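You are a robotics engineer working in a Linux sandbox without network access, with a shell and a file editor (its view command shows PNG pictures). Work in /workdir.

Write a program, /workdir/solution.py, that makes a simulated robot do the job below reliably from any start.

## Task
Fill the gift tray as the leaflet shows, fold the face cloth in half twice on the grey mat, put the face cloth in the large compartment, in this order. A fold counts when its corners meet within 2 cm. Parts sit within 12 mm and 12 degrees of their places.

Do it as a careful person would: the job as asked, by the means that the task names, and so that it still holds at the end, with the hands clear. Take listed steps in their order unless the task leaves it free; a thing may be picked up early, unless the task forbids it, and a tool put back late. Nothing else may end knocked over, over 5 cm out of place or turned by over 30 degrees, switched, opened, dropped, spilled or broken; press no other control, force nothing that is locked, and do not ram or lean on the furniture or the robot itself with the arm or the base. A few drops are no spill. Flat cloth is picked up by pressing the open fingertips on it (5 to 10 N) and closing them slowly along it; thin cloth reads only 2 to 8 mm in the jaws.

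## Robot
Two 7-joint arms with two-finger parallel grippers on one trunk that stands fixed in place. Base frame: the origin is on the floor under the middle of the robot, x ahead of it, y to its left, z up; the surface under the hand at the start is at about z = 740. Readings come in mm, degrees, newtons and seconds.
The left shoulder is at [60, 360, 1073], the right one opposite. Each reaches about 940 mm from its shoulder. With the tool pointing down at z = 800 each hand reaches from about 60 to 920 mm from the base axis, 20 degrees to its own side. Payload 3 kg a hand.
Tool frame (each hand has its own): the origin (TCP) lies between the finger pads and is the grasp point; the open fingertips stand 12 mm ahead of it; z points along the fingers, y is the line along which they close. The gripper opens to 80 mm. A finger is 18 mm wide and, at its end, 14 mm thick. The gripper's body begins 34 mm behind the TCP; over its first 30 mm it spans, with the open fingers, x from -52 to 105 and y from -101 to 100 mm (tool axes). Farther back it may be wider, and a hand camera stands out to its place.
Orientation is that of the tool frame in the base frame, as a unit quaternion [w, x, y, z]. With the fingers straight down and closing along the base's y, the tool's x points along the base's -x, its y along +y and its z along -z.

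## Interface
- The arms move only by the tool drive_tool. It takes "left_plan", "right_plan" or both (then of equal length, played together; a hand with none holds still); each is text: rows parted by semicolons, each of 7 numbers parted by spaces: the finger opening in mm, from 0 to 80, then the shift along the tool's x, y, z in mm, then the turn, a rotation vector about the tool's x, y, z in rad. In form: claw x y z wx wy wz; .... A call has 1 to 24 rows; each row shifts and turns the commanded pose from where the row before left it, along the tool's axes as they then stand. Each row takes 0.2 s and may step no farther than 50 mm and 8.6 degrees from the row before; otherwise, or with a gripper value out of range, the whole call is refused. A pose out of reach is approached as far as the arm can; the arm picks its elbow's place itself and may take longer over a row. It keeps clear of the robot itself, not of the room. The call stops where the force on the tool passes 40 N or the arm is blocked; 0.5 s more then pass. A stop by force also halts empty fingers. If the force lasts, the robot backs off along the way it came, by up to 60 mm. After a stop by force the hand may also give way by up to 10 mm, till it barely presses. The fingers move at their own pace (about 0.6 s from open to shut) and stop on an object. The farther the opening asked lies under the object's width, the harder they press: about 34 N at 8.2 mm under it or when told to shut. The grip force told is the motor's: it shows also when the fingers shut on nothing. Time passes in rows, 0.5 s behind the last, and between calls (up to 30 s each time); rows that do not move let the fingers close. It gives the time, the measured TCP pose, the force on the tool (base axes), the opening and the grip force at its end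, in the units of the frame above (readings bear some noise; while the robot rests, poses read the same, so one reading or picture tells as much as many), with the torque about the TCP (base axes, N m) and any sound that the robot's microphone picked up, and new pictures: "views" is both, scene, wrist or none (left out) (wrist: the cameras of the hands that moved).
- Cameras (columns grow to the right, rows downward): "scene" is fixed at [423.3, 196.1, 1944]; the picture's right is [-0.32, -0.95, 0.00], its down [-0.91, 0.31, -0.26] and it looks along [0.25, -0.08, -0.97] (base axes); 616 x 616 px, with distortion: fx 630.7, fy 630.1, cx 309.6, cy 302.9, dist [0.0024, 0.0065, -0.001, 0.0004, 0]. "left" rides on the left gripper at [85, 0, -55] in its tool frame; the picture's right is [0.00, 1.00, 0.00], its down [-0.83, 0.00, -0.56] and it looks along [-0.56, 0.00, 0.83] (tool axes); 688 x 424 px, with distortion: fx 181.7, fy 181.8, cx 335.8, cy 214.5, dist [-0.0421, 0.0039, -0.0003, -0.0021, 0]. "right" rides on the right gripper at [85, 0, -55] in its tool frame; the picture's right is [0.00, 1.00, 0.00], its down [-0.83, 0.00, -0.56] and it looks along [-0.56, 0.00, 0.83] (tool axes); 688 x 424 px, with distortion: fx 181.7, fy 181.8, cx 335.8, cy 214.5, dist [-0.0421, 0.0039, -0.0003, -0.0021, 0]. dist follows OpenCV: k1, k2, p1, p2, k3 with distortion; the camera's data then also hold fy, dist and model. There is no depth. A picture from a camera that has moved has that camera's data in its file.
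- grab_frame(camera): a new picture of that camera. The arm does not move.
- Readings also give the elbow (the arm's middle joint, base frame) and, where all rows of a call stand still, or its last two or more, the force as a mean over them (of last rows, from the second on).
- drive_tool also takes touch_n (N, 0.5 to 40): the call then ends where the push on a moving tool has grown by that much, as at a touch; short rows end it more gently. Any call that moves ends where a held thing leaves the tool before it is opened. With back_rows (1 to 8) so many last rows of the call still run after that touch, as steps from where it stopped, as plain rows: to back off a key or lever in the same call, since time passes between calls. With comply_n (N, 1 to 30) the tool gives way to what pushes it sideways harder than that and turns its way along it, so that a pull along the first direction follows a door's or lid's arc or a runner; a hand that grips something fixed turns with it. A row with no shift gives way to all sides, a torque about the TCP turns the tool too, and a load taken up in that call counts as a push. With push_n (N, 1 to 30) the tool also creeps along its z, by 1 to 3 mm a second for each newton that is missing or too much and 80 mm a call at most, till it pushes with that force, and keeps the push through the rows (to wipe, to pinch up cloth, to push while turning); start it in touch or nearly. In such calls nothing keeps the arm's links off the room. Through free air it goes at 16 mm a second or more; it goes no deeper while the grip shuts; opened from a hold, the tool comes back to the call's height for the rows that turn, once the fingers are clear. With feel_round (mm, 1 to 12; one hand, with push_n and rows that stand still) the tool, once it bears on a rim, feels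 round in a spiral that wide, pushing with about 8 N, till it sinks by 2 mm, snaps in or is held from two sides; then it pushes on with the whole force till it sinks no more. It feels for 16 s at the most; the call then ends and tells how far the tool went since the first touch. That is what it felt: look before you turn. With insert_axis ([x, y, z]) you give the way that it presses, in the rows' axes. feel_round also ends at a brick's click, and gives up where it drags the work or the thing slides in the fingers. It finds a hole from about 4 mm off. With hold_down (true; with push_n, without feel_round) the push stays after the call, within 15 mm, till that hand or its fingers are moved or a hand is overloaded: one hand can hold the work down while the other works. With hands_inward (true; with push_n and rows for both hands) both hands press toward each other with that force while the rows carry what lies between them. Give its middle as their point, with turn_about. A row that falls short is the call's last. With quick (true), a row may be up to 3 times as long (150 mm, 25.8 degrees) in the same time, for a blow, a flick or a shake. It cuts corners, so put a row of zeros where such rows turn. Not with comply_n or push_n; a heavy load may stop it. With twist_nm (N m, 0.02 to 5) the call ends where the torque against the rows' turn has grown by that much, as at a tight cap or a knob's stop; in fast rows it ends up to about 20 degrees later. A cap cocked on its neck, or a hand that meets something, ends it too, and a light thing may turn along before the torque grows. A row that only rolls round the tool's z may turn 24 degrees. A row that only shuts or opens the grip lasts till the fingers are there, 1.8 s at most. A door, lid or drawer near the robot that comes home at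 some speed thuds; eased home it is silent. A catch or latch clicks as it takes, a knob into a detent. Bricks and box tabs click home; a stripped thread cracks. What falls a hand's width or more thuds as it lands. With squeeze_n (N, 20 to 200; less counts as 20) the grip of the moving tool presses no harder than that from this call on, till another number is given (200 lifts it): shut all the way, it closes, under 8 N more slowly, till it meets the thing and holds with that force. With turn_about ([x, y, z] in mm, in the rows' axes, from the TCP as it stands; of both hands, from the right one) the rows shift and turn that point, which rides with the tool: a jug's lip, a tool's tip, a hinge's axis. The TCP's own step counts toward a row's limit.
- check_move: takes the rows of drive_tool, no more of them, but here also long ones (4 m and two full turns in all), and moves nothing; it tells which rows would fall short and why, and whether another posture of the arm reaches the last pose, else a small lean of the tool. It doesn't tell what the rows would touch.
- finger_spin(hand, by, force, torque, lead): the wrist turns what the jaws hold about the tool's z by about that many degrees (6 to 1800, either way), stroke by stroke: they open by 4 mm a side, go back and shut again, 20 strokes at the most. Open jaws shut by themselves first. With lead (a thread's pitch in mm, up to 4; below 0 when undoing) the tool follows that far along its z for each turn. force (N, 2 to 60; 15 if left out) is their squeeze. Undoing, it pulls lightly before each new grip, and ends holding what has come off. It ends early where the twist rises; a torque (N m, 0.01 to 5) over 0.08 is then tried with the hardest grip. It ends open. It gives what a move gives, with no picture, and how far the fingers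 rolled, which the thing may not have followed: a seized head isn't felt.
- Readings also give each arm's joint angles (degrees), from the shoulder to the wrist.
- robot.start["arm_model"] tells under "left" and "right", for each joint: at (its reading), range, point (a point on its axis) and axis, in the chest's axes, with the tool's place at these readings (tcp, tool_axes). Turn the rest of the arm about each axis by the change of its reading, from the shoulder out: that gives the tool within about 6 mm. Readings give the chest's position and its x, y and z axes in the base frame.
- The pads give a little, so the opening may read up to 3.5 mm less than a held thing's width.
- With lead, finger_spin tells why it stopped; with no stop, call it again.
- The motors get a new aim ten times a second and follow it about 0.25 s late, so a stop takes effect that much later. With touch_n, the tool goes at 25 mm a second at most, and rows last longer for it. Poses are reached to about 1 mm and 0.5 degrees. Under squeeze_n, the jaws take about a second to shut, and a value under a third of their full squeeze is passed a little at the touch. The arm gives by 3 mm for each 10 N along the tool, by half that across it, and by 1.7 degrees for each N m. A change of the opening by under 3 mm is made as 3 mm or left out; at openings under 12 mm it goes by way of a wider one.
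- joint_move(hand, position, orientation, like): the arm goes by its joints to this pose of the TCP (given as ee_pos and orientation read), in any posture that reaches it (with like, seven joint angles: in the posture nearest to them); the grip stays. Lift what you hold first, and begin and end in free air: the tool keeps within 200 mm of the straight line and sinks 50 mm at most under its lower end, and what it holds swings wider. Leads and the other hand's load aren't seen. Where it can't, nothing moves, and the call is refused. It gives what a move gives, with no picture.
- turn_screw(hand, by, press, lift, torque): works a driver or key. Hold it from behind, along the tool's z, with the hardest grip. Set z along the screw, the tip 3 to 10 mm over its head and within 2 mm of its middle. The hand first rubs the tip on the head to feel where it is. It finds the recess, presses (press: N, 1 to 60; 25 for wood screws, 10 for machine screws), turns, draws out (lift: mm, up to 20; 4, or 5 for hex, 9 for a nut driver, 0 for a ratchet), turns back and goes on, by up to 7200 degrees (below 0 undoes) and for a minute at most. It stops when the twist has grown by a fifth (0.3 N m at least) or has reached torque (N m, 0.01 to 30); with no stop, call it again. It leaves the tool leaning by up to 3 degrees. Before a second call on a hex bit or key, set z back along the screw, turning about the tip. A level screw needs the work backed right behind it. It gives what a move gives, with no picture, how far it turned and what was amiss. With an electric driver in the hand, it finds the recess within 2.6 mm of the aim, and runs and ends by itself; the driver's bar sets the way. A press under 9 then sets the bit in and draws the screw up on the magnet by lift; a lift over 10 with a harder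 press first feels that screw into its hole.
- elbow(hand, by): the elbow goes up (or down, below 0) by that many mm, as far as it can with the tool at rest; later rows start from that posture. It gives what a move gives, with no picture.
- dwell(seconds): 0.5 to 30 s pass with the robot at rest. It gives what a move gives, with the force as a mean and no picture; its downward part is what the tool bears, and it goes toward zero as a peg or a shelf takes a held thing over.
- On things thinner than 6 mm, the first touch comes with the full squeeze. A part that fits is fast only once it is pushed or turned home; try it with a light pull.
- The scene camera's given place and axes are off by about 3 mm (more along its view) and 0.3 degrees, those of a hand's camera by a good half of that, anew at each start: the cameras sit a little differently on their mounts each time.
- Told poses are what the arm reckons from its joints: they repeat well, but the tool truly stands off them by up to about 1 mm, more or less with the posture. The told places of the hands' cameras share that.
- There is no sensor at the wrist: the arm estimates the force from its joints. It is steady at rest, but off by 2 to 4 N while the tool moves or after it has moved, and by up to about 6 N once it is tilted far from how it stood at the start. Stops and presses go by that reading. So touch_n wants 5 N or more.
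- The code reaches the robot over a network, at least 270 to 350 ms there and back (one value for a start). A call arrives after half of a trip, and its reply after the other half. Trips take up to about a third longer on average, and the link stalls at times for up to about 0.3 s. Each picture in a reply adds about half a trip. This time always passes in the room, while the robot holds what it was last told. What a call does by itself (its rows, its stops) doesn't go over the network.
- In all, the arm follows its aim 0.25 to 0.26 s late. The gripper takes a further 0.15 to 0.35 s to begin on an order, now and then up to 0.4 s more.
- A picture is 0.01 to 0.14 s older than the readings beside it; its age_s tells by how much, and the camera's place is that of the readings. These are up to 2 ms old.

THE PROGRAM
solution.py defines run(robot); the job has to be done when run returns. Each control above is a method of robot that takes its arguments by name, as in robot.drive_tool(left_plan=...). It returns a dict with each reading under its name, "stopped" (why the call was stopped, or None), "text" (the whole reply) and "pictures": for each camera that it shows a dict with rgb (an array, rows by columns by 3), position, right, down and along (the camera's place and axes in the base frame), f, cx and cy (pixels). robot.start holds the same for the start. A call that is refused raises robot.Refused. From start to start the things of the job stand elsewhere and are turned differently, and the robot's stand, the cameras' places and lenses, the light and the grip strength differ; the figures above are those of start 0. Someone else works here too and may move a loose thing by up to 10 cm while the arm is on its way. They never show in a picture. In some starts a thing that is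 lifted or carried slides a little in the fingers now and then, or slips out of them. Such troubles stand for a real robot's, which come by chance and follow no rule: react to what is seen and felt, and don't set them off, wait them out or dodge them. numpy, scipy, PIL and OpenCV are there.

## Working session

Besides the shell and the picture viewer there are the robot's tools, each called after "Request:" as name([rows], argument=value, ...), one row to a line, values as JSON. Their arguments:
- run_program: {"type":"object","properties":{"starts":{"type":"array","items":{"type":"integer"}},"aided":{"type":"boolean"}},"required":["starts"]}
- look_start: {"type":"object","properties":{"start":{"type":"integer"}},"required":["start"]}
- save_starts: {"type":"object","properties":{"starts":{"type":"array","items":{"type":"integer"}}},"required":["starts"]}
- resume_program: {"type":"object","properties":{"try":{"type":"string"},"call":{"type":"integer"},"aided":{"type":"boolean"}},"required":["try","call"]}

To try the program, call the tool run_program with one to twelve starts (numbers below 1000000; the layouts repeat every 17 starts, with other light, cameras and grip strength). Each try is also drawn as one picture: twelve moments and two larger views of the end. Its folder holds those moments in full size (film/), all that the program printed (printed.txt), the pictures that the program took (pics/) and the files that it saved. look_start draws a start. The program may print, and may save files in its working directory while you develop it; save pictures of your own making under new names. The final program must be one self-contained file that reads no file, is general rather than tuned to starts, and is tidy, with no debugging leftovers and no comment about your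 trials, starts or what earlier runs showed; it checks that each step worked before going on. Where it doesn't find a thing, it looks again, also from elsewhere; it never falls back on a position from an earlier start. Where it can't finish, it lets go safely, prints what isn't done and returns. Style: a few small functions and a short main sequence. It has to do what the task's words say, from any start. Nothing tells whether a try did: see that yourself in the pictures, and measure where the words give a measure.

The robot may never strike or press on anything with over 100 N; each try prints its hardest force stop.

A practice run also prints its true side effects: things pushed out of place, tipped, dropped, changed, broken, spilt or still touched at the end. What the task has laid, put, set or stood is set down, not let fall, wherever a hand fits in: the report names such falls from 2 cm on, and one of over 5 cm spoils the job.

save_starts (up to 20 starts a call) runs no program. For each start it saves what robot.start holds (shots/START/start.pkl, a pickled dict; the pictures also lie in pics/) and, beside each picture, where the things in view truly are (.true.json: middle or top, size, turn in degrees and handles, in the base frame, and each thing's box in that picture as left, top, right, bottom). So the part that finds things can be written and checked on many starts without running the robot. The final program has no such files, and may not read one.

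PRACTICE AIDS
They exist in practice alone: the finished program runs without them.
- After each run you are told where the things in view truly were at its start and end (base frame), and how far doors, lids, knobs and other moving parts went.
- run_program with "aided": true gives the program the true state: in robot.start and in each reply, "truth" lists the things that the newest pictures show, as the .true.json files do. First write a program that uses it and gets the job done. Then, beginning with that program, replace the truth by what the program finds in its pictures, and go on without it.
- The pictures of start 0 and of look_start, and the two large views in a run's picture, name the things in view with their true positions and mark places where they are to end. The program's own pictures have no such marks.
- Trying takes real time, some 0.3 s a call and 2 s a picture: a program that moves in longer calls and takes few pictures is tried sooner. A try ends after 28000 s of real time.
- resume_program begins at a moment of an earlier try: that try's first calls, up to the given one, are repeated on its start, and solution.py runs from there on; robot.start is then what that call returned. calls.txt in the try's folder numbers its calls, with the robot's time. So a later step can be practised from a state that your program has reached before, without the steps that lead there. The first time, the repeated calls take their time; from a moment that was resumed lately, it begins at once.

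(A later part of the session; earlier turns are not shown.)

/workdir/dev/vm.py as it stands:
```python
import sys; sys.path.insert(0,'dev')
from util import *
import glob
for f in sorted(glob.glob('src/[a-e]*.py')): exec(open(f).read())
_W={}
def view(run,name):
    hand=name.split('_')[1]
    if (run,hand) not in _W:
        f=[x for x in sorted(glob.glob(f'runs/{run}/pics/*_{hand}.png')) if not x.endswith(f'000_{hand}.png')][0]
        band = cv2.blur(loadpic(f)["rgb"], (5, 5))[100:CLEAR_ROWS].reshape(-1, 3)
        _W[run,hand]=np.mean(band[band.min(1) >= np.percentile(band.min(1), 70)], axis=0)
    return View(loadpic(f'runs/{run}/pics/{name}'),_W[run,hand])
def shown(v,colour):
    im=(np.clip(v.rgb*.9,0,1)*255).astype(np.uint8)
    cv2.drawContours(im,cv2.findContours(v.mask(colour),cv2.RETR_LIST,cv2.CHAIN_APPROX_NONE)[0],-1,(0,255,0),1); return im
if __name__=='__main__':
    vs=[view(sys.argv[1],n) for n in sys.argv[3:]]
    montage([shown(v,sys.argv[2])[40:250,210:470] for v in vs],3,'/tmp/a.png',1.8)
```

```bash
cd /workdir && cat src/b_find.py src/c_parts.py
```

```text
# ---------------------------------------------------------------- finding rigid things

def prism(length, width, radius, heights):
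    """Points on the edges of a box with rounded upright corners."""
    arcs = [(np.sign(d) * (vec(length, width) / 2 - radius) + radius * d)
            for d in map(towards, np.arange(11.25, 360, 22.5))]
    return np.array([vec(p, z) for p in arcs for z in heights])


# hull: the coloured body; cap: a white piece that may hide some of it; seat: its place in the tray.
Thing = namedtuple("Thing", "name colour size hull cap seat", defaults=(None, None))
MAT = Thing("grey mat", "grey", vec(370, 380, 2), prism(370, 380, 0, [1]))
TRAY = Thing("gift tray", "brown", vec(288, 194, 28), prism(288, 194, 0, [-14, 14]))
DISH = Thing("soap dish", "blue", vec(96, 58, 24), np.r_[prism(96, 58, 7, [12]), prism(93, 55, 7, [-11])],
             seat=vec(94, 20.5, 4))
SOAP = Thing("gift soap", "pink", vec(72, 42, 24),
             np.r_[prism(72, 42, 4, [-9, 9]), prism(67, 37, 2, [-12, 12])], seat=vec(94, 20.5, 20))
BALM = Thing("lip balm", "yellow", vec(21, 21, 60), prism(20, 20, 10, [-30, 8]),
             cap=prism(21, 21, 10.5, [8, 30]), seat=vec(94, -65.5, 22))


def tilt(pose):
    return np.degrees(np.arccos(np.clip(pose.rot.apply(UP)[2], -1, 1)))


def yaw_of(pose):
    return heading(pose.rot.apply([1, 0, 0]))


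def placed(pose, points):
    return pose.pos + pose.rot.apply(points)


def foot(thing, pose):
    return placed(pose, thing.hull)[:, 2].min()


def outside(points, corners):
    """Distance of points from the convex hull of corners, below zero within it."""
    hull = corners[cv2.convexHull(np.float32(corners), returnPoints=False)[:, 0]]
    edges = np.roll(hull, -1, axis=0) - hull
    hull, edges = hull[norm(edges) > 1e-3], edges[norm(edges) > 1e-3]
    normals = edges[:, ::-1] * [1, -1] / norm(edges)[:, None]
    return np.max(points @ normals.T - np.sum(hull * normals, axis=1), axis=1)


def off_silhouette(view, thing, pose, pixels):
    """Distance of pixels from the coloured silhouette that the thing has in this pose."""
    gap = outside(pixels, view.pixels(placed(pose, thing.hull)))
    if thing.cap is not None and pose.rot.inv().apply(view.eye - pose.pos)[2] > thing.cap[:, 2].min():
        gap = np.maximum(gap, -outside(pixels, view.pixels(placed(pose, thing.cap))))
    return gap


Blob = namedtuple("Blob", "view middle outline filled")


def contours(mask):
    return cv2.findContours(np.uint8(mask), cv2.RETR_EXTERNAL, cv2.CHAIN_APPROX_NONE)[0]


def blobs(view, thing):
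    """Patches of the thing's colour and size within reach; its deeper tone parts it from like neighbours."""
    found, mask = [], view.mask(thing.colour)
    for saturation in (0, 0.73):
        for contour in contours(mask & (view.hsv[..., 1] > saturation)):
            outline, z = contour[:, 0].astype(float), TABLE + thing.size.min() / 2
            middle, sides, _ = cv2.minAreaRect(np.float32(view.ground(outline, z)[:, :2]))
            outline = outline[view.inside(outline)]
            fits = min(sides) > 0.35 * min(thing.size[:2]) and max(sides) < 1.3 * norm(thing.size) + 20
            if fits and len(outline) > 12 and 380 < middle[0] < 1000 and abs(middle[1]) < 650:
                filled = cv2.drawContours(np.zeros_like(mask), [contour], 0, 1, -1)
                found.append(Blob(view, vec(middle, z), outline[::1 + len(outline) // 90], filled))
                mask = mask & ~filled
    return found


def overlap(blob, thing, pose, blur):
    """How well a blob and the silhouette, grown by blur, cover each other, from 0 to 1."""
    corners = np.r_[blob.outline, blob.view.pixels(placed(pose, thing.hull))]
    pixels = grid(*np.linspace(corners.min(0) - 1, corners.max(0) + 1, 40).round().T).reshape(-1, 2)
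    pixels = pixels[blob.view.inside(pixels)].astype(int)
    model = off_silhouette(blob.view, thing, pose, pixels) < blur
    seen = blob.filled[pixels[:, 1], pixels[:, 0]] > 0
    return np.sum(model & seen) / max(np.sum(model | seen), 1)


def shows(view, thing, pose, share):
    """Whether the thing's colour fills this share of the silhouette that it has in this pose."""
    corners = view.pixels(placed(pose, thing.hull))
    pixels = grid(*np.linspace(corners.min(0), corners.max(0), 30).round().T).reshape(-1, 2)
    u, v = pixels[view.inside(pixels) & (off_silhouette(view, thing, pose, pixels) < 0)].astype(int).T
    return view.mask(thing.colour)[v, u].sum() >= share * len(u)


def fit(group, thing, guess, free):
    """Score and pose near guess that explain the blobs; free picks from x, y, z and the turns."""
    def pose_of(values):
        change = np.zeros(6)
        change[free] = values[:-1]
        return Pose(guess.pos + change[:3], Rot.from_rotvec(change[3:], degrees=True) * guess.rot)

    def errors(values):
        pose, blur = pose_of(values), values[-1]
        gaps = [off_silhouette(b.view, thing, pose, b.outline) + 0.5 - blur for b in group]
        return vec(*gaps, blur + blur ** 3 / 4, 0.01 * values, [min(0, foot(thing, pose) - TABLE)] * 40)

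    values = np.zeros(len(free) + 1)
    for loss in ("soft_l1", "cauchy"):
        values = least_squares(errors, values, loss=loss, x_scale=10, ftol=1e-3, max_nfev=20).x
    pose, blur = pose_of(values), np.clip(values[-1], -1.5, 1.5)
    rests = -4 < foot(thing, pose) - TABLE < 65
    return rests * np.mean([overlap(blob, thing, pose, blur) for blob in group]), pose


def best(scored):
    return max(scored, key=lambda pair: pair[0], default=(-np.inf, None))


def explain(group, thing, floor):
    """Score and pose of the thing, upright on the floor unless another pose fits clearly better."""
    middle = np.mean([blob.middle for blob in group], axis=0)
    stand = vec(middle[:2], floor + thing.size[2] / 2)
    score, pose = best(fit(group, thing, Pose(stand, turn("z", yaw)), [0, 1, 5]) for yaw in (0, 60, -60))
    if thing.seat is not None and len(group) > 1:
        fallen = [Pose(middle, turn(axes, [90, yaw]))
                  for axes, yaw in product(("xz", "yz"), (0, 120, 240)) if score < 0.85]
        other = best(fit(group, thing, guess, list(range(6))) for guess in [pose] + fallen)
        if thing is not BALM and tilt(other[1]) > 90:
            other = other[0], Pose(other[1].pos, other[1].rot * turn("x", 180))
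        differs = tilt(other[1]) > 6 or other[1].pos[2] > stand[2] + 3
        if differs and 1 - other[0] < 0.7 * (1 - score) - 0.02:
            return other
    return score, pose


def locate(views, thing, near=None, floor=TABLE):
    """The pose of the thing that best explains the views, or None."""
    seen = [blobs(view, thing) for view in views]
    tried, results = [], []
    for seed in sum(seen, []):
        if near is not None and norm((seed.middle - near)[:2]) > 130:
            continue
        if all(norm(seed.middle - other) > 20 for other in tried):
            tried.append(seed.middle)
            group = [min(found, key=lambda b: norm(b.middle - seed.middle)) for found in seen if found]
            group = [blob for blob in group if norm(blob.middle - seed.middle) < 70]
            score, pose = explain(group, thing, floor)
            results.append((score - 0.2 * (1 - len(group) / len(views)), pose))
    score, pose = best(results)
    return pose if score > 0.6 else None


def survey(bot, hand, round_=0):
    """Two views of this hand's side of the table, from other places in each round."""
    x, shift = ((560, 0), (660, 40), (500, -60))[round_ % 3]
    bot.park(*set(SIDE) - {hand})
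    views = []
    for y in (330, 170):
        bot.travel({hand: (vec(x, SIDE[hand] * (y + shift), 1040), down(0, (5, 0)), 80)})
        views.append(bot.look(hand))
    return views


def nearest_first(bot, hand, yaws):
    return sorted(yaws, key=lambda yaw: abs(yaw - angles(hand, bot.rot(hand))[0]))


def close_views(bot, hand, target, round_=0, facing=True, z=TRAVEL):
    """Two views from just above; where they face each other, the camera's offset cancels out."""
    out = unit((target - shoulder(hand))[:2])
    yaws = heading(out) + SIDE[hand] * vec((50, -130) if facing else (35, -45)) + (0, 45, -35)[round_ % 3]
    bot.park(*set(SIDE) - {hand})
    views = []
    for yaw in nearest_first(bot, hand, yaws):
        for lean in range(0, 60, 10):
            pos, rot = vec(target[:2] - out * (z - target[2]) * np.tan(np.radians(lean)), z), down(yaw, out * lean)
            if spare_reach(hand, pos, rot) > 15:
                break
        bot.travel({hand: (pos, rot, 80)})
        views.append(bot.look(hand))
    return views


def find_fixture(bot, thing):
    """Pose of the mat or the tray, its x pointing away from the robot, and the views it was seen in."""
    for round_ in range(3):
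        views = survey(bot, "right", round_)
        pose = locate(views, thing)
        if pose:
            return Pose(pose.pos, turn("z", wrap(yaw_of(pose), 180))), views
    raise Failed(f"the {thing.name} was not found")


def seat(tray, part):
    return Pose(placed(tray, part.seat), tray.rot * turn("z", 90))


def ring_shift(view, tray):
    """How far the balm's ring lies from where this pose of the tray has it; None if it is not seen."""
    steps = np.arange(-34, 34.1, 0.25)
    cells = grid(steps, steps)
    pixels = view.pixels(raised(seat(tray, BALM).pos[:2] + cells, TABLE + 22))
    image = cv2.remap(view.rgb[..., 1], np.float32(pixels), None, cv2.INTER_LINEAR)
    radius = norm(cells[48:-48, 48:-48])
    match = cv2.matchTemplate(image, np.float32((radius > 12.5) & (radius < 18.5)), cv2.TM_CCOEFF_NORMED,
                              mask=np.uint8(radius < 22))
    match = np.nan_to_num(match, posinf=0)
    return vec(cells[88:-88, 88:-88].reshape(-1, 2)[match.argmax()], 0) if match.max() > 0.5 else None


def find_tray(bot):
    """The tray's exact pose. Two facing views of its ring also tell how the camera sits on the hand."""
    tray, views = find_fixture(bot, TRAY)
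    shifts = [ring_shift(view, tray) for view in close_views(bot, "right", seat(tray, BALM).pos)]
    if all(shift is not None for shift in shifts) and norm(shifts[0] - shifts[1]) < 14:
        tray = Pose(tray.pos + np.mean(shifts, axis=0), tray.rot)
        bot.mount["right"] += bot.rot("right").inv().apply(shifts[0] - shifts[1]) / 2
    return tray, views


# ---------------------------------------------------------------- gripping parts

TABLE_CELLS = grid(np.arange(400, 1050, 5), np.arange(-550, 700, 5)).reshape(-1, 2)


def fixtures(mat, tray):
    """Points on the leaflets that stand behind the mat and on the tray's walls."""
    x, y = (TABLE_CELLS - mat.pos[:2]).T
    leaflets = raised(TABLE_CELLS, TABLE + (x - 195) * 1.37)[(x > 195) & ((abs(y + 115) < 215) | (y > 470))]
    x, y, _ = tray.rot.inv().apply(raised(TABLE_CELLS, 0) - tray.pos).T
    walls = (abs(x) < 145) & (abs(y) < 98) & ((abs(x) > 138) | (abs(y) > 91) | (abs(x - 47) < 4))
    return np.r_[leaflets[::3], raised(TABLE_CELLS[walls], TABLE + TRAY.size[2])]


def obstacles(views, mat, tray, part, pose):
    """Points on the fixtures and on all coloured things but the part."""
    points = [fixtures(mat, tray)]
    cells = TABLE_CELLS[outside(TABLE_CELLS, placed(pose, part.hull)[:, :2]) > 12]
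    masks = [cv2.dilate(sum(map(view.mask, ("blue", "pink", "yellow", "green"))), None) for view in views]
    for z in TABLE + np.arange(8, 65, 7):
        votes = np.array([view.sample(mask, raised(cells, z)) for view, mask in zip(views, masks)])
        cells = cells[(np.sum(votes > 0, axis=0) > 1) & (np.sum(votes == 0, axis=0) == 0)]
        points.append(raised(cells, z))
    balm = part is not BALM and locate(views, BALM)
    return np.vstack(points + ([placed(balm, np.r_[BALM.hull, BALM.cap])] if balm else []))


def clearance(points, grip, opening):
    """Least distance of the fingers, the hand and its camera from these points and from the table."""
    gap = opening / 2
    boxes = np.array([[(-9, gap, -10), (9, gap + 15, 12)], [(-11, gap, -34), (11, gap + 27, -10)],
                      [(-30, 0, -110), (30, 101, -34)], [(-52, 0, -110), (102, 25, -40)],
                      [(-70, 0, -260), (70, 70, -110)]])
    local = grip.rot.inv().apply(points - grip.pos)
    local[:, 1] = abs(local[:, 1])
    beyond = np.maximum(boxes[:, :1] - local, local - boxes[:, 1:]).max(axis=2)
    corners = np.array([corner for box in boxes[1:] for corner in product(*box.T)])
    return min(beyond.min(initial=99), placed(grip, corners)[:, 2].min() - TABLE + 8)


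def grips(part, pose):
    """(cost, tool pose, width, opening) of the ways to take a part."""
    along, aside = pose.rot.apply([UP if part is BALM else [1, 0, 0], [0, 1, 0]])
    standing, on_side = abs(along[2]) > 0.85, part is not BALM and abs(aside[2]) > 0.85
    across = heading(along) if part is BALM or on_side else heading(aside) - 90
    width = part.size[2 if on_side else 1]
    yaws = range(0, 360, 15) if part is BALM and tilt(pose) < 5 else (across, across + 180)
    shifts = [12] if part is BALM else [np.sign(along[2]) * 26] if standing else (0, 14, -14, 28, -28)
    for yaw, lean, shift, (skew, room) in product(yaws, range(-50, 51, 10), shifts,
                                                  ((0, 22), (0, 12), (15, 22), (-15, 22))):
        grip = Pose(pose.pos + along * shift + UP * (0 if standing else 6), down(yaw + skew, towards(yaw + skew) * lean))
        yield abs(lean) / 10 + abs(shift) / 14 + (abs(skew) + 22 - room) / 2, grip, width, width + room
    for yaw in (across - 90, across + 90):
        if part is DISH and tilt(pose) < 10:
            for end in (50, -50):
                yield 8, Pose(pose.pos + along * end + UP * 9.5, down(yaw)), 4, 20
        elif part is not DISH and not standing:
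            for lean, up in ((40, 14), (-40, 14)) if on_side else ((0, 6),):
                yield 10, Pose(pose.pos + UP * up, down(yaw, towards(yaw) * lean)), part.size.max(), 80


def righted(hand, part, pose, grip, spot, points):
    """Cost and tool pose of standing the gripped part on the spot, or else of laying it with its top to the arm."""
    closing, top = grip.rot.apply([0, 1, 0]), pose.rot.apply(UP)
    swing = Rot.from_rotvec(closing * np.arctan2(np.cross(top, UP) @ closing, top[2]))
    swings = [(abs(yaw) / 30, turn("z", yaw) * swing) for yaw in (0, 60, -60, 120, -120, 180) if abs(closing @ top) < 0.5]
    for cost, swing in swings + [(18 if part is BALM else 30, turn("z", heading(shoulder(hand) - spot) - heading(top)))]:
        pos = spot + swing.apply(grip.pos - pose.pos) - UP * foot(part, Pose(0, swing * pose.rot))
        end = Pose(pos, swing * grip.rot)
        if norm(angles(hand, end.rot)[1:]) < 53 and reachable(hand, end, 10) and clearance(points, end, 40) > 6:
            return cost, end
    return 99, end


def choose_grip(hand, part, pose, points, spot):
    """The grip with the most room around the hand: its pose, width and opening, and its pose at the spot."""
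    here, there = (points[norm((points - pos)[:, :2]) < 220] for pos in (pose.pos, spot))
    scored = []
    for cost, grip, width, opening in grips(part, pose):
        if reachable(hand, grip, 3):
            room = clearance(here, grip, opening)
            detour, end = righted(hand, part, pose, grip, spot, there)
            cost += detour + (twist(hand, *grip) / 100) ** 2
            scored.append((4 * min(room, 0) + min(room, 12) + min(room, 25) / 10 - cost, (grip, width, opening, end)))
    if not scored:
        raise Failed(f"the {part.name} is out of reach")
    return best(scored)[1]


def route(points, mat, part, pose, grip, goal, lifts):
    """Way points from the grip to above the goal, as low and as short as the things around allow."""
    def room(pos):
        near = points[norm((points - pos)[:, :2]) < 140] - pos + grip.pos
        beside = np.max(abs(pose.rot.inv().apply(near - pose.pos)) - part.size / 2, axis=1)
        return min(clearance(near, grip, part.size[1]), beside.min(initial=99))

    start, goal = grip.pos[:2], goal[:2]
    vias = mat.pos[:2] + grid(np.arange(-150, 151, 50), np.arange(-300, 301, 60)).reshape(-1, 2)
    vias = [(start + goal) / 2] + sorted(vias, key=lambda via: norm(via - start) + norm(via - goal))[:40]
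    for lift in lifts:
        for via in vias:
            way = raised([start, via, goal], grip.pos[2] + lift)
            enough = np.clip(room(way[0]) - 1, 2, 10)
            if all(room(pos) > enough for pos in np.linspace(way[:-1], way[1:], 14).reshape(-1, 3)):
                return way
    return raised([start, start - vec(60, 0), goal], TRAVEL)


def free_spot(points, mat):
    """A clear place on the mat that both arms reach."""
    spots = raised(mat.pos[:2] + grid(np.arange(-140, 60, 10), np.arange(-130, 131, 10)).reshape(-1, 2), MAT_TOP)
    reach = np.min([spare_reach(hand, spots, down()) for hand in SIDE], axis=0)
    room = cKDTree(points[:, :2]).query(spots[:, :2])[0]
    return spots[np.argmax(np.minimum(room, 100) + 3 * np.minimum(reach, 40) + 0.2 * spots[:, 0])]


def pick(bot, hand, part, pose, grip, opening, width):
    """Take the part, if it still lies where it was seen. Returns how much higher than planned it is held."""
    bot.travel({hand: (vec(grip.pos[:2], TRAVEL), grip.rot, opening)})
    if not shows(bot.look(hand), part, pose, 0.5 if part is BALM else 0.72):
        raise Failed(f"the {part.name} has moved")
    if not bot.move(hand, grip.pos + UP * 24, step=5, touch_n=10):
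        bot.move(hand, grip.pos, step=4, touch_n=8)
    if norm(bot.pos(hand) - grip.pos) > 9:
        raise Failed(f"the hand did not get to the {part.name}")
    bot.move(hand, opening=0, still=2)
    if not max(width - 6, 1) < bot.width(hand) < width + 5:
        raise Failed(f"the {part.name} is not in the fingers")
    return bot.pos(hand)[2] - grip.pos[2]


def carry(bot, hand, way, rot):
    bot.reach({hand: [(way[0],), (way[1],), (way[2], rot)]}, step=25)
    if bot.width(hand) < 1:
        raise Failed("the part slipped out of the fingers")


def set_down(bot, hand, pos, gap):
    """Lower what is held, slowly over the last gap, until it bears. Returns the height left."""
    if bot.pos(hand)[2] > pos[2] + gap + 10:
        bot.move(hand, pos + UP * gap, step=15)
    bot.move(hand, pos - UP * 4, step=2.5, touch_n=6)
    return bot.pos(hand)[2] - pos[2]


def let_go(bot, hand, room=14):
    bot.move(hand, opening=min(80, max(bot.width(hand) + room, bot.grip[hand])), still=1)
    bot.move(hand, over(bot.pos(hand)), step=25)


def free_hands(bot):
    """Put down whatever is still held and raise the hands."""
    for hand in SIDE:
        if bot.grip[hand] == 0:
            bot.move(hand, still=2)
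            if bot.width(hand) > 1:
                bot.move(hand, vec(bot.pos(hand)[:2], TABLE + 18), step=5, touch_n=6)
        if bot.grip[hand] == 0 or bot.pos(hand)[2] < TRAVEL - 10:
            let_go(bot, hand)


def bring_to_mat(bot, hand, part, pose, points, mat):
    """Stand the part upright where the right hand can take it."""
    spot = free_spot(points, mat)
    grip, width, opening, end = choose_grip(hand, part, pose, points, spot)
    way = route(points, mat, part, pose, grip, end.pos, (19, 40, 78) if tilt(pose) < 10 else (60, 90))
    pick(bot, hand, part, pose, grip, opening, width)
    carry(bot, hand, way, end.rot)
    set_down(bot, hand, end.pos, 20)
    let_go(bot, hand)
    return spot


# ---------------------------------------------------------------- filling the tray

def hold(part, pose, aside=0):
    """The tool's pose for putting a part in: no finger fits beside the dish, so it goes by an end wall."""
    if part is DISH:
        return Pose(placed(pose, vec(46 + aside, 0, 9.5)), pose.rot * down(-90))
    return Pose(placed(pose, vec(0, 0, 10)), pose.rot * down())


def hang(view, part, pose):
    """How far the held part has slid down from this pose."""
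    score, seen = best(fit([blob], part, pose, [2]) for blob in blobs(view, part))
    return pose.pos[2] - seen.pos[2] if score > 0.6 else 0


def insert(bot, part, tray, higher):
    """Lower the held part into its seat; False if the tray has moved or the part does not go in."""
    hand, goal = "right", seat(tray, part)
    end, view = hold(part, goal), bot.look(hand)
    shift = ring_shift(view, tray)
    if (shift is None or norm(shift) > 8) and not in_place([view], BALM, tray):
        return False
    target = end.pos + UP * higher
    target += UP * hang(view, part, Pose(goal.pos + bot.pos(hand) - target, goal.rot))
    bot.reach({hand: [(vec(target[:2], bot.pos(hand)[2]), end.rot)]}, step=15)
    if set_down(bot, hand, target, 24) > (15 if part is DISH else 2.5):
        bot.move(hand, push_n=10, feel_round=4, still=8)
    return bot.pos(hand)[2] < target[2] + (9 if part is BALM else 18)


def put_in_tray(bot, part, pose, points, mat, tray, attempt):
    hand, goal = "right", seat(tray, part)
    pose = Pose(pose.pos, turn("z", 90 if part is BALM else wrap(yaw_of(pose) - 120, 180) + 120))
    opening, width = (20, 4) if part is DISH else (part.size[1] + 22, part.size[1])
    grip, end = hold(part, pose, (3, 5)[attempt % 2]), hold(part, goal)
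    way = route(points, mat, part, pose, grip, placed(end, vec(-30 * (part is not SOAP), 0, 0)), (56, 78))
    higher = pick(bot, hand, part, pose, grip, opening, width)
    carry(bot, hand, way, end.rot)
    if not insert(bot, part, tray, higher):
        bot.reach({hand: [(vec(bot.pos(hand)[:2], way[2][2]),)]}, step=15)
        carry(bot, hand, way[::-1], grip.rot)
        raise Failed(f"the {part.name} did not go in")
    let_go(bot, hand, 10)
    return goal.pos


def in_place(views, part, tray):
    goal = seat(tray, part)
    if part is BALM:  # its ring hides too much to locate it, but its body shows in the hole from all sides
        offsets = raised(grid(range(-6, 7, 2), range(-6, 7, 2)), 0).reshape(-1, 1, 3)
        axes = goal.pos + offsets - np.outer(range(10, 24), UP)
        return np.all([view.sample(view.mask("yellow"), axes).mean(1) > 0.6 for view in views], axis=0).any()
    group = [best((overlap(blob, part, goal, 0), blob) for blob in blobs(view, part))[1] for view in views]
    if not all(group):
        return False
    score, pose = fit(group, part, goal, [0, 1, 2, 5])
    return score > 0.8 and norm(pose.pos - goal.pos) < 11 and abs(wrap(yaw_of(pose) - yaw_of(goal))) < 8


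def floor_under(pos, part, mat, tray):
    goal = seat(tray, part).pos
    if norm((pos - goal)[:2]) < 20:
        return goal[2] - part.size[2] / 2
    for base, thing, z in ((tray, TRAY, TABLE + 6), (mat, MAT, MAT_TOP)):
        if outside(pos[None, :2], placed(base, thing.hull)[:, :2]) < 0:
            return z
    return TABLE


def search(bot, part, attempt):
    for hand, round_ in product(SIDE, range(3)):
        views = survey(bot, hand, attempt + round_)
        pose = locate(views, part)
        if pose:
            return pose.pos, views
    raise Failed(f"the {part.name} was not found")


def fill(bot, part, mat):
    """Bring one part to its place in the tray, by way of the mat, as no one arm reaches both."""
    tray = near = None
    for attempt in range(14):
        try:
            if near is None:
                tray, right_views = find_tray(bot)
                near, views = search(bot, part, attempt)
            hand = "right" if spare_reach("right", near, down()) > 25 and near[1] < mat.pos[1] + 150 else "left"
            close = close_views(bot, hand, near, attempt // 2, hand == "right")
            if in_place(close, part, tray):
                return
            floor = floor_under(near, part, mat, tray)
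            pose = locate(close, part, near, floor)
            if not pose:
                raise Failed(f"the {part.name} is not where it was expected")
            points = obstacles(close + (right_views if hand == "right" else views), mat, tray, part, pose)
            alone = np.min(norm((points - pose.pos)[:, :2])) > 55
            if hand == "right" and alone and tilt(pose) < 25:  # with nothing to lean on, it stands level
                pose = Pose(vec(pose.pos[:2], floor + part.size[2] / 2), pose.rot)
                near = put_in_tray(bot, part, pose, points, mat, tray, attempt)
            else:
                near = bring_to_mat(bot, hand, part, pose, points, mat)
        except Failed as reason:
            print(f"Looking again: {reason}")
            free_hands(bot)
            near = None
    raise Failed(f"the {part.name} is not in its place")
```

```bash
cd /workdir && cat dev/ev_n2.py dev/gaps.py dev/m_cloth.py dev/m_all.py; cat dev/hook.py; ls runs | tail -30
```

```text
import sys; sys.path.insert(0,'dev')
from cset import *
def cloth_cells(view,c,index,z):
    steps = np.arange(-32, 32.1, 0.5); cells = grid(steps, steps)
    green = view.sample(view.mask("green"), raised(c + cells * DIAGONALS[index], z)) > 0
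    return cells[cv2.medianBlur(np.uint8(green), 5) > 0]
def n2(view,c,index,z,k):
    t=cloth_cells(view,c,index,z); t=t[np.all(t>-24,axis=1)]
    a,b=t[np.argmax(t@[k,1])],t[np.argmax(t@[1,k])]
    return a[0]-b[0], b[1]-a[1]
def short2(views,c,z,rows):
    inward=vec(0,-1); depths=np.arange(-8,46); found=[]
    points=c+grid(rows,depths)@np.array([turned(inward,90),inward])
    for view in views:
        profile=np.log(view.sample(view.rgb[...,1],raised(points,z)).mean(0))
        rise=np.nan_to_num(profile[4:]-profile[:-4])
        last=np.flatnonzero(np.r_[True,rise[1:]>0.065])[-1]
        found.append((depths[2+max(range(max(last-4,0),last+1),key=lambda i:rise[i])],round(float(rise[max(last-4,0):last+1].max()),2)))
    return found
for s in allsamples(sys.argv[2:]):
    if str(s['stage']) not in sys.argv[1] or len(s['true'])<2: continue
    vs=[view(s['run'],n) for n in s['names']]; T=s['true']; floor=742+4*(s['stage']==3)
    rel=(T[1:,:2]-T[0,:2]).astype(int).tolist()
    if s['stage']==1:
        print(s['run'],s['index'],rel,'notch',np.mean([n2(v,s['c'],s['index'],750,4) for v in vs],0),np.mean([n2(v,s['c'],s['index'],750,3) for v in vs],0))
    else:
        gap=max(norm(a[:2]-b[:2]) for a in T for b in T); L=T[np.argmax(T[:,1])]
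        print(s['run'],s['stage'],'gap %.0f'%gap,'yspread %d topshort %d d %d'%(np.ptp(T[:,1]),L[1]-T[-1,1],L[0]-T[:,0].min()),'notch',np.mean([n2(v,s['c'],3,floor+20,4) for v in vs],0),'short',[(int(a),b) for a,b in short2(vs,s['c'],floor+30,np.arange(12,25))],[(int(a),b) for a,b in short2(vs,s['c'],floor+30,np.arange(10,18))])
import numpy as np,sys
def gap(c):
    c=np.array(c,float)[:,:2]; return max(np.linalg.norm(a-b) for a in c for b in c)

LIMIT = 650
def run(robot):
    bot = Bot(robot)
    mat, views = find_fixture(bot, MAT)
    find_tray(bot)
    fold_and_stow(bot, mat)


# ---------------- dev hook
import time as _time, pickle as _pickle
LIMIT = globals().get("LIMIT", 1500); _T0 = _time.time(); TRUTH = {}; _LAST = {}; BOT = []
np.set_printoptions(precision=1, suppress=True, linewidth=250)
def _note(s):
    for x in s.get("truth") or []:
        TRUTH[x["name"].replace(" stick", "")] = x
    out = []
    for n in ("soap dish", "gift soap", "lip balm", "gift tray"):
        if n in TRUTH:
            t = TRUTH[n]; v = (t["centre"], t["yaw"], t["tilt"])
            if _LAST.get(n) != v: out.append("%s %s" % (n, str(v).replace(".0", "")))
            _LAST[n] = v
    t = TRUTH.get("face cloth")
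    if t and "own_corners" in t:
        v = np.array(t["own_corners"]).astype(int)
        if "c" not in _LAST or abs(v - _LAST["c"]).max() > 2:
            out.append("cloth %s %s %s" % (str(v.tolist()).replace(" ", ""), t["lies_open"], t["top_z"])); _LAST["c"] = v
    return " ".join(out)
class _Spy:
    def __init__(s, r):
        s.r = r; s.start = r.start; s.Refused = r.Refused; s.n = 0; print(_note(r.start))
    def grab_frame(s, **k):
        x = s.r.grab_frame(**k); s.n += 1; print(" #%d look %s %s" % (s.n, k["camera"], _note(x))); return x
    def __getattr__(s, name):
        def call(**k):
            x = getattr(s.r, name)(**k); s.n += 1
            if x.get("clock", 0) > s.start["clock"] + LIMIT: raise RuntimeError("time limit")
            hs = [h for h in SIDE if h + "_plan" in k or k.get("hand") == h]
            if "left_ee_pos" in x:
                print(" #%d t%.0f r%.0f" % (s.n, x["clock"], _time.time() - _T0), *["%s%s a%s F%s w%.1f j%d,%d" % (h[0], vec(x[h + "_ee_pos"]), angles(h, Rot.from_quat(np.roll(x[h + "_orientation"], -1))).round().astype(int), vec(x[h + "_contact_force"]).round().astype(int), x[h + "_grip_width"], *x[h + "_joint angles"][2:5:2]) for h in hs], name if name != "drive_tool" else "", *["SHORT " + l[55:] for l in x["text"].split("\n") if "out of reach" in l], (x["stopped"] or "")[:400 if "limit" in (x["stopped"] or "") else 90].replace("the force on the tool changed by as much as was asked; the", "touch"), _note(x))
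            return x
        return call
def _wrap(name, show):
    if name in globals():
        f = globals()[name]
        def g(*a, **k):
            t = _time.process_time(); r = f(*a, **k); print("  >", name, show(r, *a), "(%.1fs)" % (_time.process_time() - t)); return r
        globals()[name] = g
def _loc(p, views, th, *a):
    t = TRUTH.get(th.name)
    if p is None: return th.name + " None"
    return "%s %s yaw %.0f tilt %.0f" % (th.name, p.pos, yaw_of(p), tilt(p)) + (" ERR %s %.1f" % (p.pos - t.get("centre", t.get("top")), wrap(yaw_of(p) - t["yaw"], 90)) if t else "")
_wrap("locate", _loc)
#_wrap("explain", lambda r, g, *a: "%.2f n%d" % (r[0], len(g)))
_wrap("choose_grip", lambda r, h, part, pose, pts, spot: "%s %s op %s clear %.0f end %s %s" % (r[0].pos, angles(h, r[0].rot), r[2], clearance(pts, r[0], r[2]), r[3].pos, angles(h, r[3].rot)))
_run = run
def run(robot):
    import contextlib, traceback
    with open("log.txt", "w", buffering=1) as f, contextlib.redirect_stdout(f):
        try: _run(_Spy(robot))
        except Exception: print("CRASH", traceback.format_exc()[-600:])
    print("".join(l[:130].rstrip() + "\n" for l in open("log.txt") if l[0].isupper())[-500:] + "REAL %.0f" % (_time.time() - _T0))
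_wrap("ring_shift", lambda r, v, tray: "%s ERR %s" % (r, tray.pos + r - TRUTH["gift tray"]["centre"] if TRUTH and r is not None else ""))
_wrap("route", lambda r, *a: str(r.round().tolist()))
_wrap("hang", lambda r, *a: "%.1f" % r)
_wrap("set_down", lambda r, *a: "%.1f" % r)
_VIEWS = []; _NTOP = [0]
_look = Bot.look
def _lk(self, hand):
    v = _look(self, hand); _VIEWS.append(v); del _VIEWS[:-4]; return v
Bot.look = _lk
def _outl(r, _VIEWS, middle, *a):
    st = np.arange(240, -240, -1.5); pts = raised(middle + grid(st, st), 746)
    ims = [cv2.remap((np.clip(v.rgb * .9, 0, 1) * 255).astype(np.uint8), np.float32(v.pixels(pts)), None, cv2.INTER_CUBIC) for v in _VIEWS]
    im = ims[-1].copy(); im[:, :160] = ims[-2][:, :160]
    px = lambda p: (int((240 - (p[1] - middle[1])) / 1.5), int((240 - (p[0] - middle[0])) / 1.5))
    for p in r[0][::2]: cv2.circle(im, px(p), 0, (255, 255, 255))
    for c in find_corners(*r)[:6]:
        cv2.line(im, px(c.pos), px(c.pos + 20 * c.inward), (255, 255, 0)); cv2.putText(im, "%.1f" % c.flaw, px(c.pos - 25 * c.inward + vec(-5, 15)), 0, 0.35, (255, 255, 0))
    t = TRUTH.get("face cloth")
    for p in (t or {}).get("own_corners", []): cv2.circle(im, px(p), 3, (255, 0, 0), 1)
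    _NTOP[0] += 1
    cv2.imwrite("top%02d.png" % _NTOP[0], im[..., ::-1])
    _pickle.dump((r, middle, t, [(v.eye, v.matrix, np.float16(v.rgb)) for v in _VIEWS]), open("top%02d.pkl" % _NTOP[0], "wb"))
    return "top%02d rect %s" % (_NTOP[0], vec(*cv2.minAreaRect(np.float32(r[0]))))
_wrap("cloth_outline", _outl)
_wrap("choose_bites", lambda r, *a: str(r))

_ORDER = []
def _gaps(tag):
    if "own_corners" not in TRUTH.get("face cloth", {}): return ""
    C = np.array(TRUTH["face cloth"]["own_corners"])[:, :2]
    if tag == "flatten":
        _ORDER[:] = [int(np.argmax(C @ w)) for w in ((-1, 1), (1, 1), (1, -1), (-1, -1))]; return ""
    C = C[_ORDER or [0, 1, 2, 3]]; far = max(int(norm(C[i] - C[j])) for i in range(4) for j in range(i))
    rel = np.array([C[1] - C[0], C[2] - C[3]]) if far > 150 else C[1:] - C[0]
    return "\nG %s %d %s" % (tag, max(norm(rel)) if far > 150 else far, str(np.round(rel).astype(int).tolist()).replace(" ", ""))
for _n in ("flatten", "fold", "slide"): _wrap(_n, lambda r, *a, n=_n: _gaps(n) + (" by %s" % [np.round(s[1]).astype(int).tolist() for s in a[1].values()] if n == "slide" else ""))
_wrap("top_shortfall", lambda r, *a: "%.1f" % r + _gaps("short%.0f" % r))
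_wrap("exact_corner", lambda r, b, c, i, z: "%d %s" % (i, r[0]))
_wrap("misfit", lambda r, *a: "%.1f" % r)
_wrap("notch", lambda r, *a: "%.1f" % r)
_wrap("find_tray", lambda r, b: "mount %s" % b.mount["right"])
041_start300
041_start301
041_start302
041_start303
041_start304
041_start305
041_start306
041_start307
041_start308
041_start309
041_start310
041_start311
042_start117
042_start200
042_start204
042_start205
042_start208
042_start300
042_start306
042_start311
043_start115
043_start117
043_start204
043_start205
043_start207
043_start208
043_start209
043_start300
043_start306
043_start311
```

```bash
cd /workdir && python3 dev/ev_n2.py 23 '043*' 2>&1 | cut -c1-200; cat dev/cset.py | head -40; cat dev/ed.py
```

```text
043_start115 2 gap 15 yspread 10 topshort 8 d 6 notch [9.  7.2] short [(9, 0.67), (6, 0.82)] [(9, 0.64), (5, 0.68)]
043_start115 3 gap 22 yspread 22 topshort 22 d 10 notch [13.  14.2] short [(18, 0.85), (21, 0.33)] [(19, 0.8), (22, 0.29)]
043_start115 3 gap 19 yspread 18 topshort 14 d 11 notch [13.2 10.5] short [(15, 0.41), (12, 0.75)] [(15, 0.36), (13, 0.72)]
043_start117 2 gap 12 yspread 11 topshort 11 d 6 notch [9. 5.] short [(10, 0.57), (10, 1.01)] [(10, 0.56), (10, 0.96)]
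043_start117 3 gap 18 yspread 16 topshort 16 d 9 notch [3.2 2. ] short [(12, 0.93), (14, 0.48)] [(12, 0.92), (14, 0.52)]
043_start204 2 gap 13 yspread 13 topshort 9 d 1 notch [1.8 2.2] short [(10, 0.47), (11, 0.93)] [(10, 0.52), (11, 0.95)]
043_start204 3 gap 13 yspread 12 topshort 9 d 4 notch [ 4.8 12.8] short [(9, 0.71), (11, 0.44)] [(9, 0.66), (11, 0.44)]
043_start205 2 gap 10 yspread 10 topshort 10 d 2 notch [0.8 1. ] short [(12, 0.34), (8, 0.67)] [(12, 0.33), (8, 0.65)]
043_start205 3 gap 12 yspread 12 topshort 12 d 2 notch [1.8 2. ] short [(9, 1.15), (13, 0.35)] [(9, 1.16), (13, 0.38)]
043_start207 2 gap 14 yspread 13 topshort 13 d 5 notch [3.  2.2] short [(11, 0.4), (12, 0.73)] [(11, 0.35), (11, 0.74)]
043_start207 3 gap 13 yspread 13 topshort 13 d 2 notch [3.5 7.5] short [(12, 1.29), (14, 0.33)] [(12, 1.25), (14, 0.32)]
043_start208 2 gap 11 yspread 10 topshort 10 d 5 notch [1.8 2.8] short [(9, 0.45), (11, 0.85)] [(8, 0.4), (11, 0.81)]
043_start208 3 gap 12 yspread 12 topshort 11 d 2 notch [1. 1.] short [(11, 1.06), (9, 0.34)] [(11, 1.06), (9, 0.39)]
043_start209 2 gap 17 yspread 16 topshort 16 d 7 notch [ 7.5 18. ] short [(13, 0.41), (15, 0.83)] [(13, 0.38), (15, 0.68)]
043_start209 3 gap 16 yspread 15 topshort 15 d 4 notch [1.5 1.5] short [(14, 0.69), (14, 0.42)] [(14, 0.62), (14, 0.41)]
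043_start300 2 gap 11 yspread 11 topshort 8 d 0 notch [2.8 1.8] short [(8, 0.41), (11, 0.72)] [(7, 0.36), (11, 0.68)]
043_start300 3 gap 11 yspread 11 topshort 11 d 0 notch [2. 2.] short [(12, 1.29), (10, 0.36)] [(12, 1.27), (10, 0.4)]
043_start306 2 gap 17 yspread 17 topshort 17 d 4 notch [2.  2.2] short [(16, 0.4), (16, 0.83)] [(16, 0.38), (16, 0.79)]
043_start306 3 gap 20 yspread 18 topshort 18 d 8 notch [ 9.5 18.5] short [(13, 0.49), (19, 0.24)] [(13, 0.55), (19, 0.28)]
043_start311 2 gap 12 yspread 10 topshort 10 d 4 notch [ 5.5 12.5] short [(10, 0.51), (11, 0.93)] [(10, 0.49), (11, 0.88)]
043_start311 3 gap 10 yspread 10 topshort 10 d 4 notch [4.5 8. ] short [(11, 0.83), (12, 0.39)] [(11, 0.81), (12, 0.38)]
import sys,re,ast; sys.path.insert(0,'dev')
from vm import *
np.set_printoptions(precision=1,suppress=True,linewidth=200)
def picmap(run):
    g=[int(l.split()[0]) for l in open(f'runs/{run}/calls.txt') if l.split()[3]=='grab_frame']
    p=sorted((f.split('/')[-1][:-4] for f in glob.glob(f'runs/{run}/pics/*.png')),key=lambda n:int(n.split('_')[0]))[3:]
    return dict(zip(g,p))
def samples(run):
    """stage (0 flat,1 half,2 quarter,3 tray), index, measured corner, true corners near it (low to high), view names"""
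    pm=picmap(run); looks=[]; C=None; out=[]
    for l in open(f'runs/{run}/log.txt'):
        m=re.match(r' #(\d+) look',l)
        if m: looks.append(int(m.group(1)))
        m=re.search(r'cloth (\[\[.*?\]\]) ([\d.]+)',l)
        if m: C=np.array(ast.literal_eval(m.group(1)),float); op=float(m.group(2))
        m=re.match(r'  > exact_corner (\d) \[(.*?)\]',l)
        if m:
            c=vec([float(x) for x in m.group(2).split()]); near=C[norm(C[:,:2]-c)<60]; near=near[np.argsort(near[:,2])]
            stage=0 if op>.8 else 1 if op>.4 else 3 if C[:,2].min()>747.5 else 2
            if len(near) and all(k in pm for k in looks[-2:]): out.append(dict(run=run,stage=stage,index=int(m.group(1)),c=c,true=near,names=[pm[k] for k in looks[-2:]]))
    return out
def allsamples(pats):
    return [s for p in pats for r in sorted(glob.glob('runs/'+p)) if glob.glob(r+'/log.txt') for s in samples(r.split('/')[-1])]
def crop(s,k,size=200,half=45):
    v=view(s['run'],s['names'][k]); pic=loadpic(f"runs/{s['run']}/pics/{s['names'][k]}")
    z=s['true'][-1,2]+3; st=np.linspace(half,-half,size); c=s['c']-DIAGONALS[s['index']]*12
    pts=raised(c+grid(st,st),z); uv=project(pic,pts).astype(np.float32)
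    im=cv2.remap(pic['rgb'],uv[...,0],uv[...,1],cv2.INTER_CUBIC); im=np.uint8(np.clip(im*(215/np.percentile(im[...,1],70)),0,255))
    for t,col in zip(s['true'],[(255,0,0),(255,160,0),(0,0,255),(255,0,255)]):
        g=v.ground(v.pixels(t[None]),z)[0]; cv2.circle(im,(int((half-(g[1]-c[1]))*size/2/half),int((half-(g[0]-c[0]))*size/2/half)),2,col,-1)
    cv2.putText(im,s['run'].replace('_start',' '),(2,10),0,.35,(255,255,0)); return im
if __name__=='__main__':
    S=[s for s in allsamples(sys.argv[2:]) if str(s['stage']) in sys.argv[1]]
    montage([crop(s,k) for s in S[:20] for k in (0,1)],8,'/tmp/a.png')
def edit(p,*pairs):
    s=open(p).read()
    for a,b in pairs:
        assert s.count(a)==1,(a,s.count(a)); s=s.replace(a,b)
    open(p,'w').write(s)
def between(p,a,b):
    s=open(p).read(); return s[s.index(a):s.index(b)]
```

```bash
cd /workdir && for d in runs/043*; do echo $d; grep -h "^G \|^Starting\|^Looking" $d/log.txt | cut -c1-110; done; python3 dev/ev_n2.py 1 '043*' 2>&1 | cut -c1-200
```

```text
runs/043_start115
G slide 266 [[266,-9],[261,-1]] by [[-6, -8], [-10, -2]] (0.0s)
G fold 18 [[-10,8],[-4,18]] (0.1s)
G fold 15 [[-9,10],[-15,3],[-10,2]] (0.1s)
G short8 15 [[-9,10],[-15,3],[-10,2]] (0.0s)
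G short22 22 [[-6,13],[-16,-1],[-10,-9]] (0.0s)
G slide 18 [[-5,18],[-16,9],[-11,4]] by [[-2, 15]] (0.0s)
G short16 18 [[-5,18],[-16,9],[-11,4]] (0.0s)
runs/043_start117
G slide 268 [[2,-267],[3,-268]] by [[-19, 9], [-5, 14]] (0.1s)
G fold 13 [[2,5],[-2,13]] (0.1s)
G fold 11 [[4,11],[-2,7],[0,0]] (0.0s)
G short11 11 [[4,11],[-2,7],[0,0]] (0.0s)
G short14 17 [[1,8],[-7,7],[-8,-7]] (0.0s)
runs/043_start204
G fold 12 [[2,5],[1,12]] (0.1s)
G fold 13 [[4,6],[1,13],[0,4]] (0.1s)
G short10 13 [[4,6],[1,13],[0,4]] (0.0s)
G short10 12 [[6,6],[4,12],[4,3]] (0.0s)
runs/043_start205
G slide 264 [[264,-6],[258,-8]] by [[-51, 18], [-1, 30]] (0.1s)
G fold 16 [[0,4],[-4,16]] (0.1s)
G fold 10 [[1,8],[0,9],[-2,-1]] (0.1s)
G short10 10 [[1,8],[0,9],[-2,-1]] (0.0s)
G short12 12 [[3,4],[2,8],[0,-4]] (0.0s)
runs/043_start207
G slide 264 [[264,-6],[264,-5]] by [[-22, 9], [-6, 14]] (0.0s)
G fold 12 [[3,5],[1,12]] (0.0s)
G fold 13 [[3,5],[1,4],[-2,-8]] (0.0s)
G short12 13 [[3,5],[1,4],[-2,-8]] (0.0s)
G short14 16 [[3,4],[2,7],[-1,-9]] (0.0s)
runs/043_start208
G slide 264 [[264,-9],[263,-6]] by [[-17, 10], [-5, 13]] (0.1s)
G fold 12 [[2,7],[-4,12]] (0.1s)
G fold 10 [[3,10],[-2,9],[-1,0]] (0.1s)
G short10 10 [[3,10],[-2,9],[-1,0]] (0.0s)
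G short10 12 [[6,9],[2,12],[3,1]] (0.0s)
runs/043_start209
G slide 266 [[266,-2],[263,0]] by [[-29, 4], [-8, 10]] (0.1s)
G fold 12 [[4,5],[1,12]] (0.1s)
G fold 17 [[4,5],[3,11],[-4,-5]] (0.1s)
G short15 17 [[4,5],[3,11],[-4,-5]] (0.0s)
G short16 17 [[5,4],[3,9],[-1,-8]] (0.0s)
runs/043_start300
G slide 268 [[5,-268],[-4,-256]] by [[-10, -1], [8, 7]] (0.0s)
G slide 268 [[1,-268],[-1,-260]] by [[-10, -7], [-8, -3]] (0.0s)
G slide 268 [[-1,-268],[-3,-258]] by [[-9, -2], [-8, 1]] (0.0s)
G fold 12 [[-1,5],[-4,12]] (0.1s)
G fold 11 [[-1,7],[-3,11],[0,3]] (0.1s)
G short10 11 [[-1,7],[-3,11],[0,3]] (0.0s)
G short11 11 [[0,6],[-2,10],[0,-1]] (0.0s)
runs/043_start306
G fold 11 [[0,6],[-1,11]] (0.1s)
G fold 17 [[2,10],[2,11],[-2,-6]] (0.0s)
G short16 17 [[2,10],[2,11],[-2,-6]] (0.0s)
G short16 19 [[2,1],[2,5],[-6,-13]] (0.0s)
runs/043_start311
G fold 10 [[4,5],[4,10]] (0.1s)
G fold 12 [[6,4],[2,5],[-2,-5]] (0.0s)
G short10 12 [[6,4],[2,5],[-2,-5]] (0.0s)
G short12 12 [[6,4],[4,7],[0,-5]] (0.0s)
043_start115 3 [[-10, 8]] notch [4.  3.2] [2.8 2.2]
043_start115 0 [[-4, 18]] notch [ 8.  19.2] [2.5 1.8]
043_start117 3 [[2, 5]] notch [3.2 1.8] [2.2 1.5]
043_start117 0 [[-2, 13]] notch [1.5 1.8] [1.5 1.8]
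043_start204 3 [[2, 5]] notch [3.8 7. ] [2.2 2. ]
043_start204 0 [[1, 12]] notch [2.  1.5] [2.  1.5]
043_start205 3 [[0, 4]] notch [3.8 2.2] [1.8 1.8]
043_start205 0 [[-4, 16]] notch [1.8 1.8] [1.8 1.8]
043_start207 3 [[3, 5]] notch [3.8 6.2] [3.8 6.2]
043_start207 0 [[1, 12]] notch [2.5 2. ] [1.5 1.8]
043_start208 3 [[2, 7]] notch [2.2 2.2] [2.  1.5]
043_start208 0 [[-4, 12]] notch [ 6.5 13. ] [ 6.5 13. ]
043_start209 3 [[4, 5]] notch [5.2 6.2] [5.2 6.2]
043_start209 0 [[1, 12]] notch [2.5 1.8] [2.5 1.8]
043_start300 3 [[-1, 5]] notch [7.8 3.5] [2.2 2. ]
043_start300 0 [[-4, 12]] notch [ 7.8 13.5] [ 7.8 13.5]
043_start306 3 [[0, 6]] notch [2.5 2.2] [2.5 2.2]
043_start306 0 [[-1, 11]] notch [2.2 1.5] [2.2 1.5]
043_start311 3 [[4, 5]] notch [8. 8.] [8. 8.]
043_start311 0 [[4, 10]] notch [2.8 2.2] [1.8 2. ]
```

```bash
cd /workdir && ls -la src && grep -n "allowed\|0.065\|notch" src/d_cloth.py && python3 dev/cset.py 23 '043*'
```

```text
total 72
drwxr-xr-x 2 agent agent  4096 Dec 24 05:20 .
drwxr-xr-x 8 agent agent  4096 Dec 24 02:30 ..
-rw-r--r-- 1 agent agent  9290 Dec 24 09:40 a_core.py
-rw-r--r-- 1 agent agent  7339 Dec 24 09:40 b_find.py
-rw-r--r-- 1 agent agent 17173 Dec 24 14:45 c_parts.py
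-rw-r--r-- 1 agent agent 18355 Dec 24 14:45 d_cloth.py
-rw-r--r-- 1 agent agent  1720 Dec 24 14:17 e_main.py
109:        last = np.flatnonzero(np.r_[True, rise[1:] > 0.065])[-1]
114:def notch(views, corners, z):
298:    for allowed in (18, 19, 20, 20):
301:        if short < allowed:
302:            if np.hypot(short, notch(views, corners, floor + 13)) < 21.5:
```

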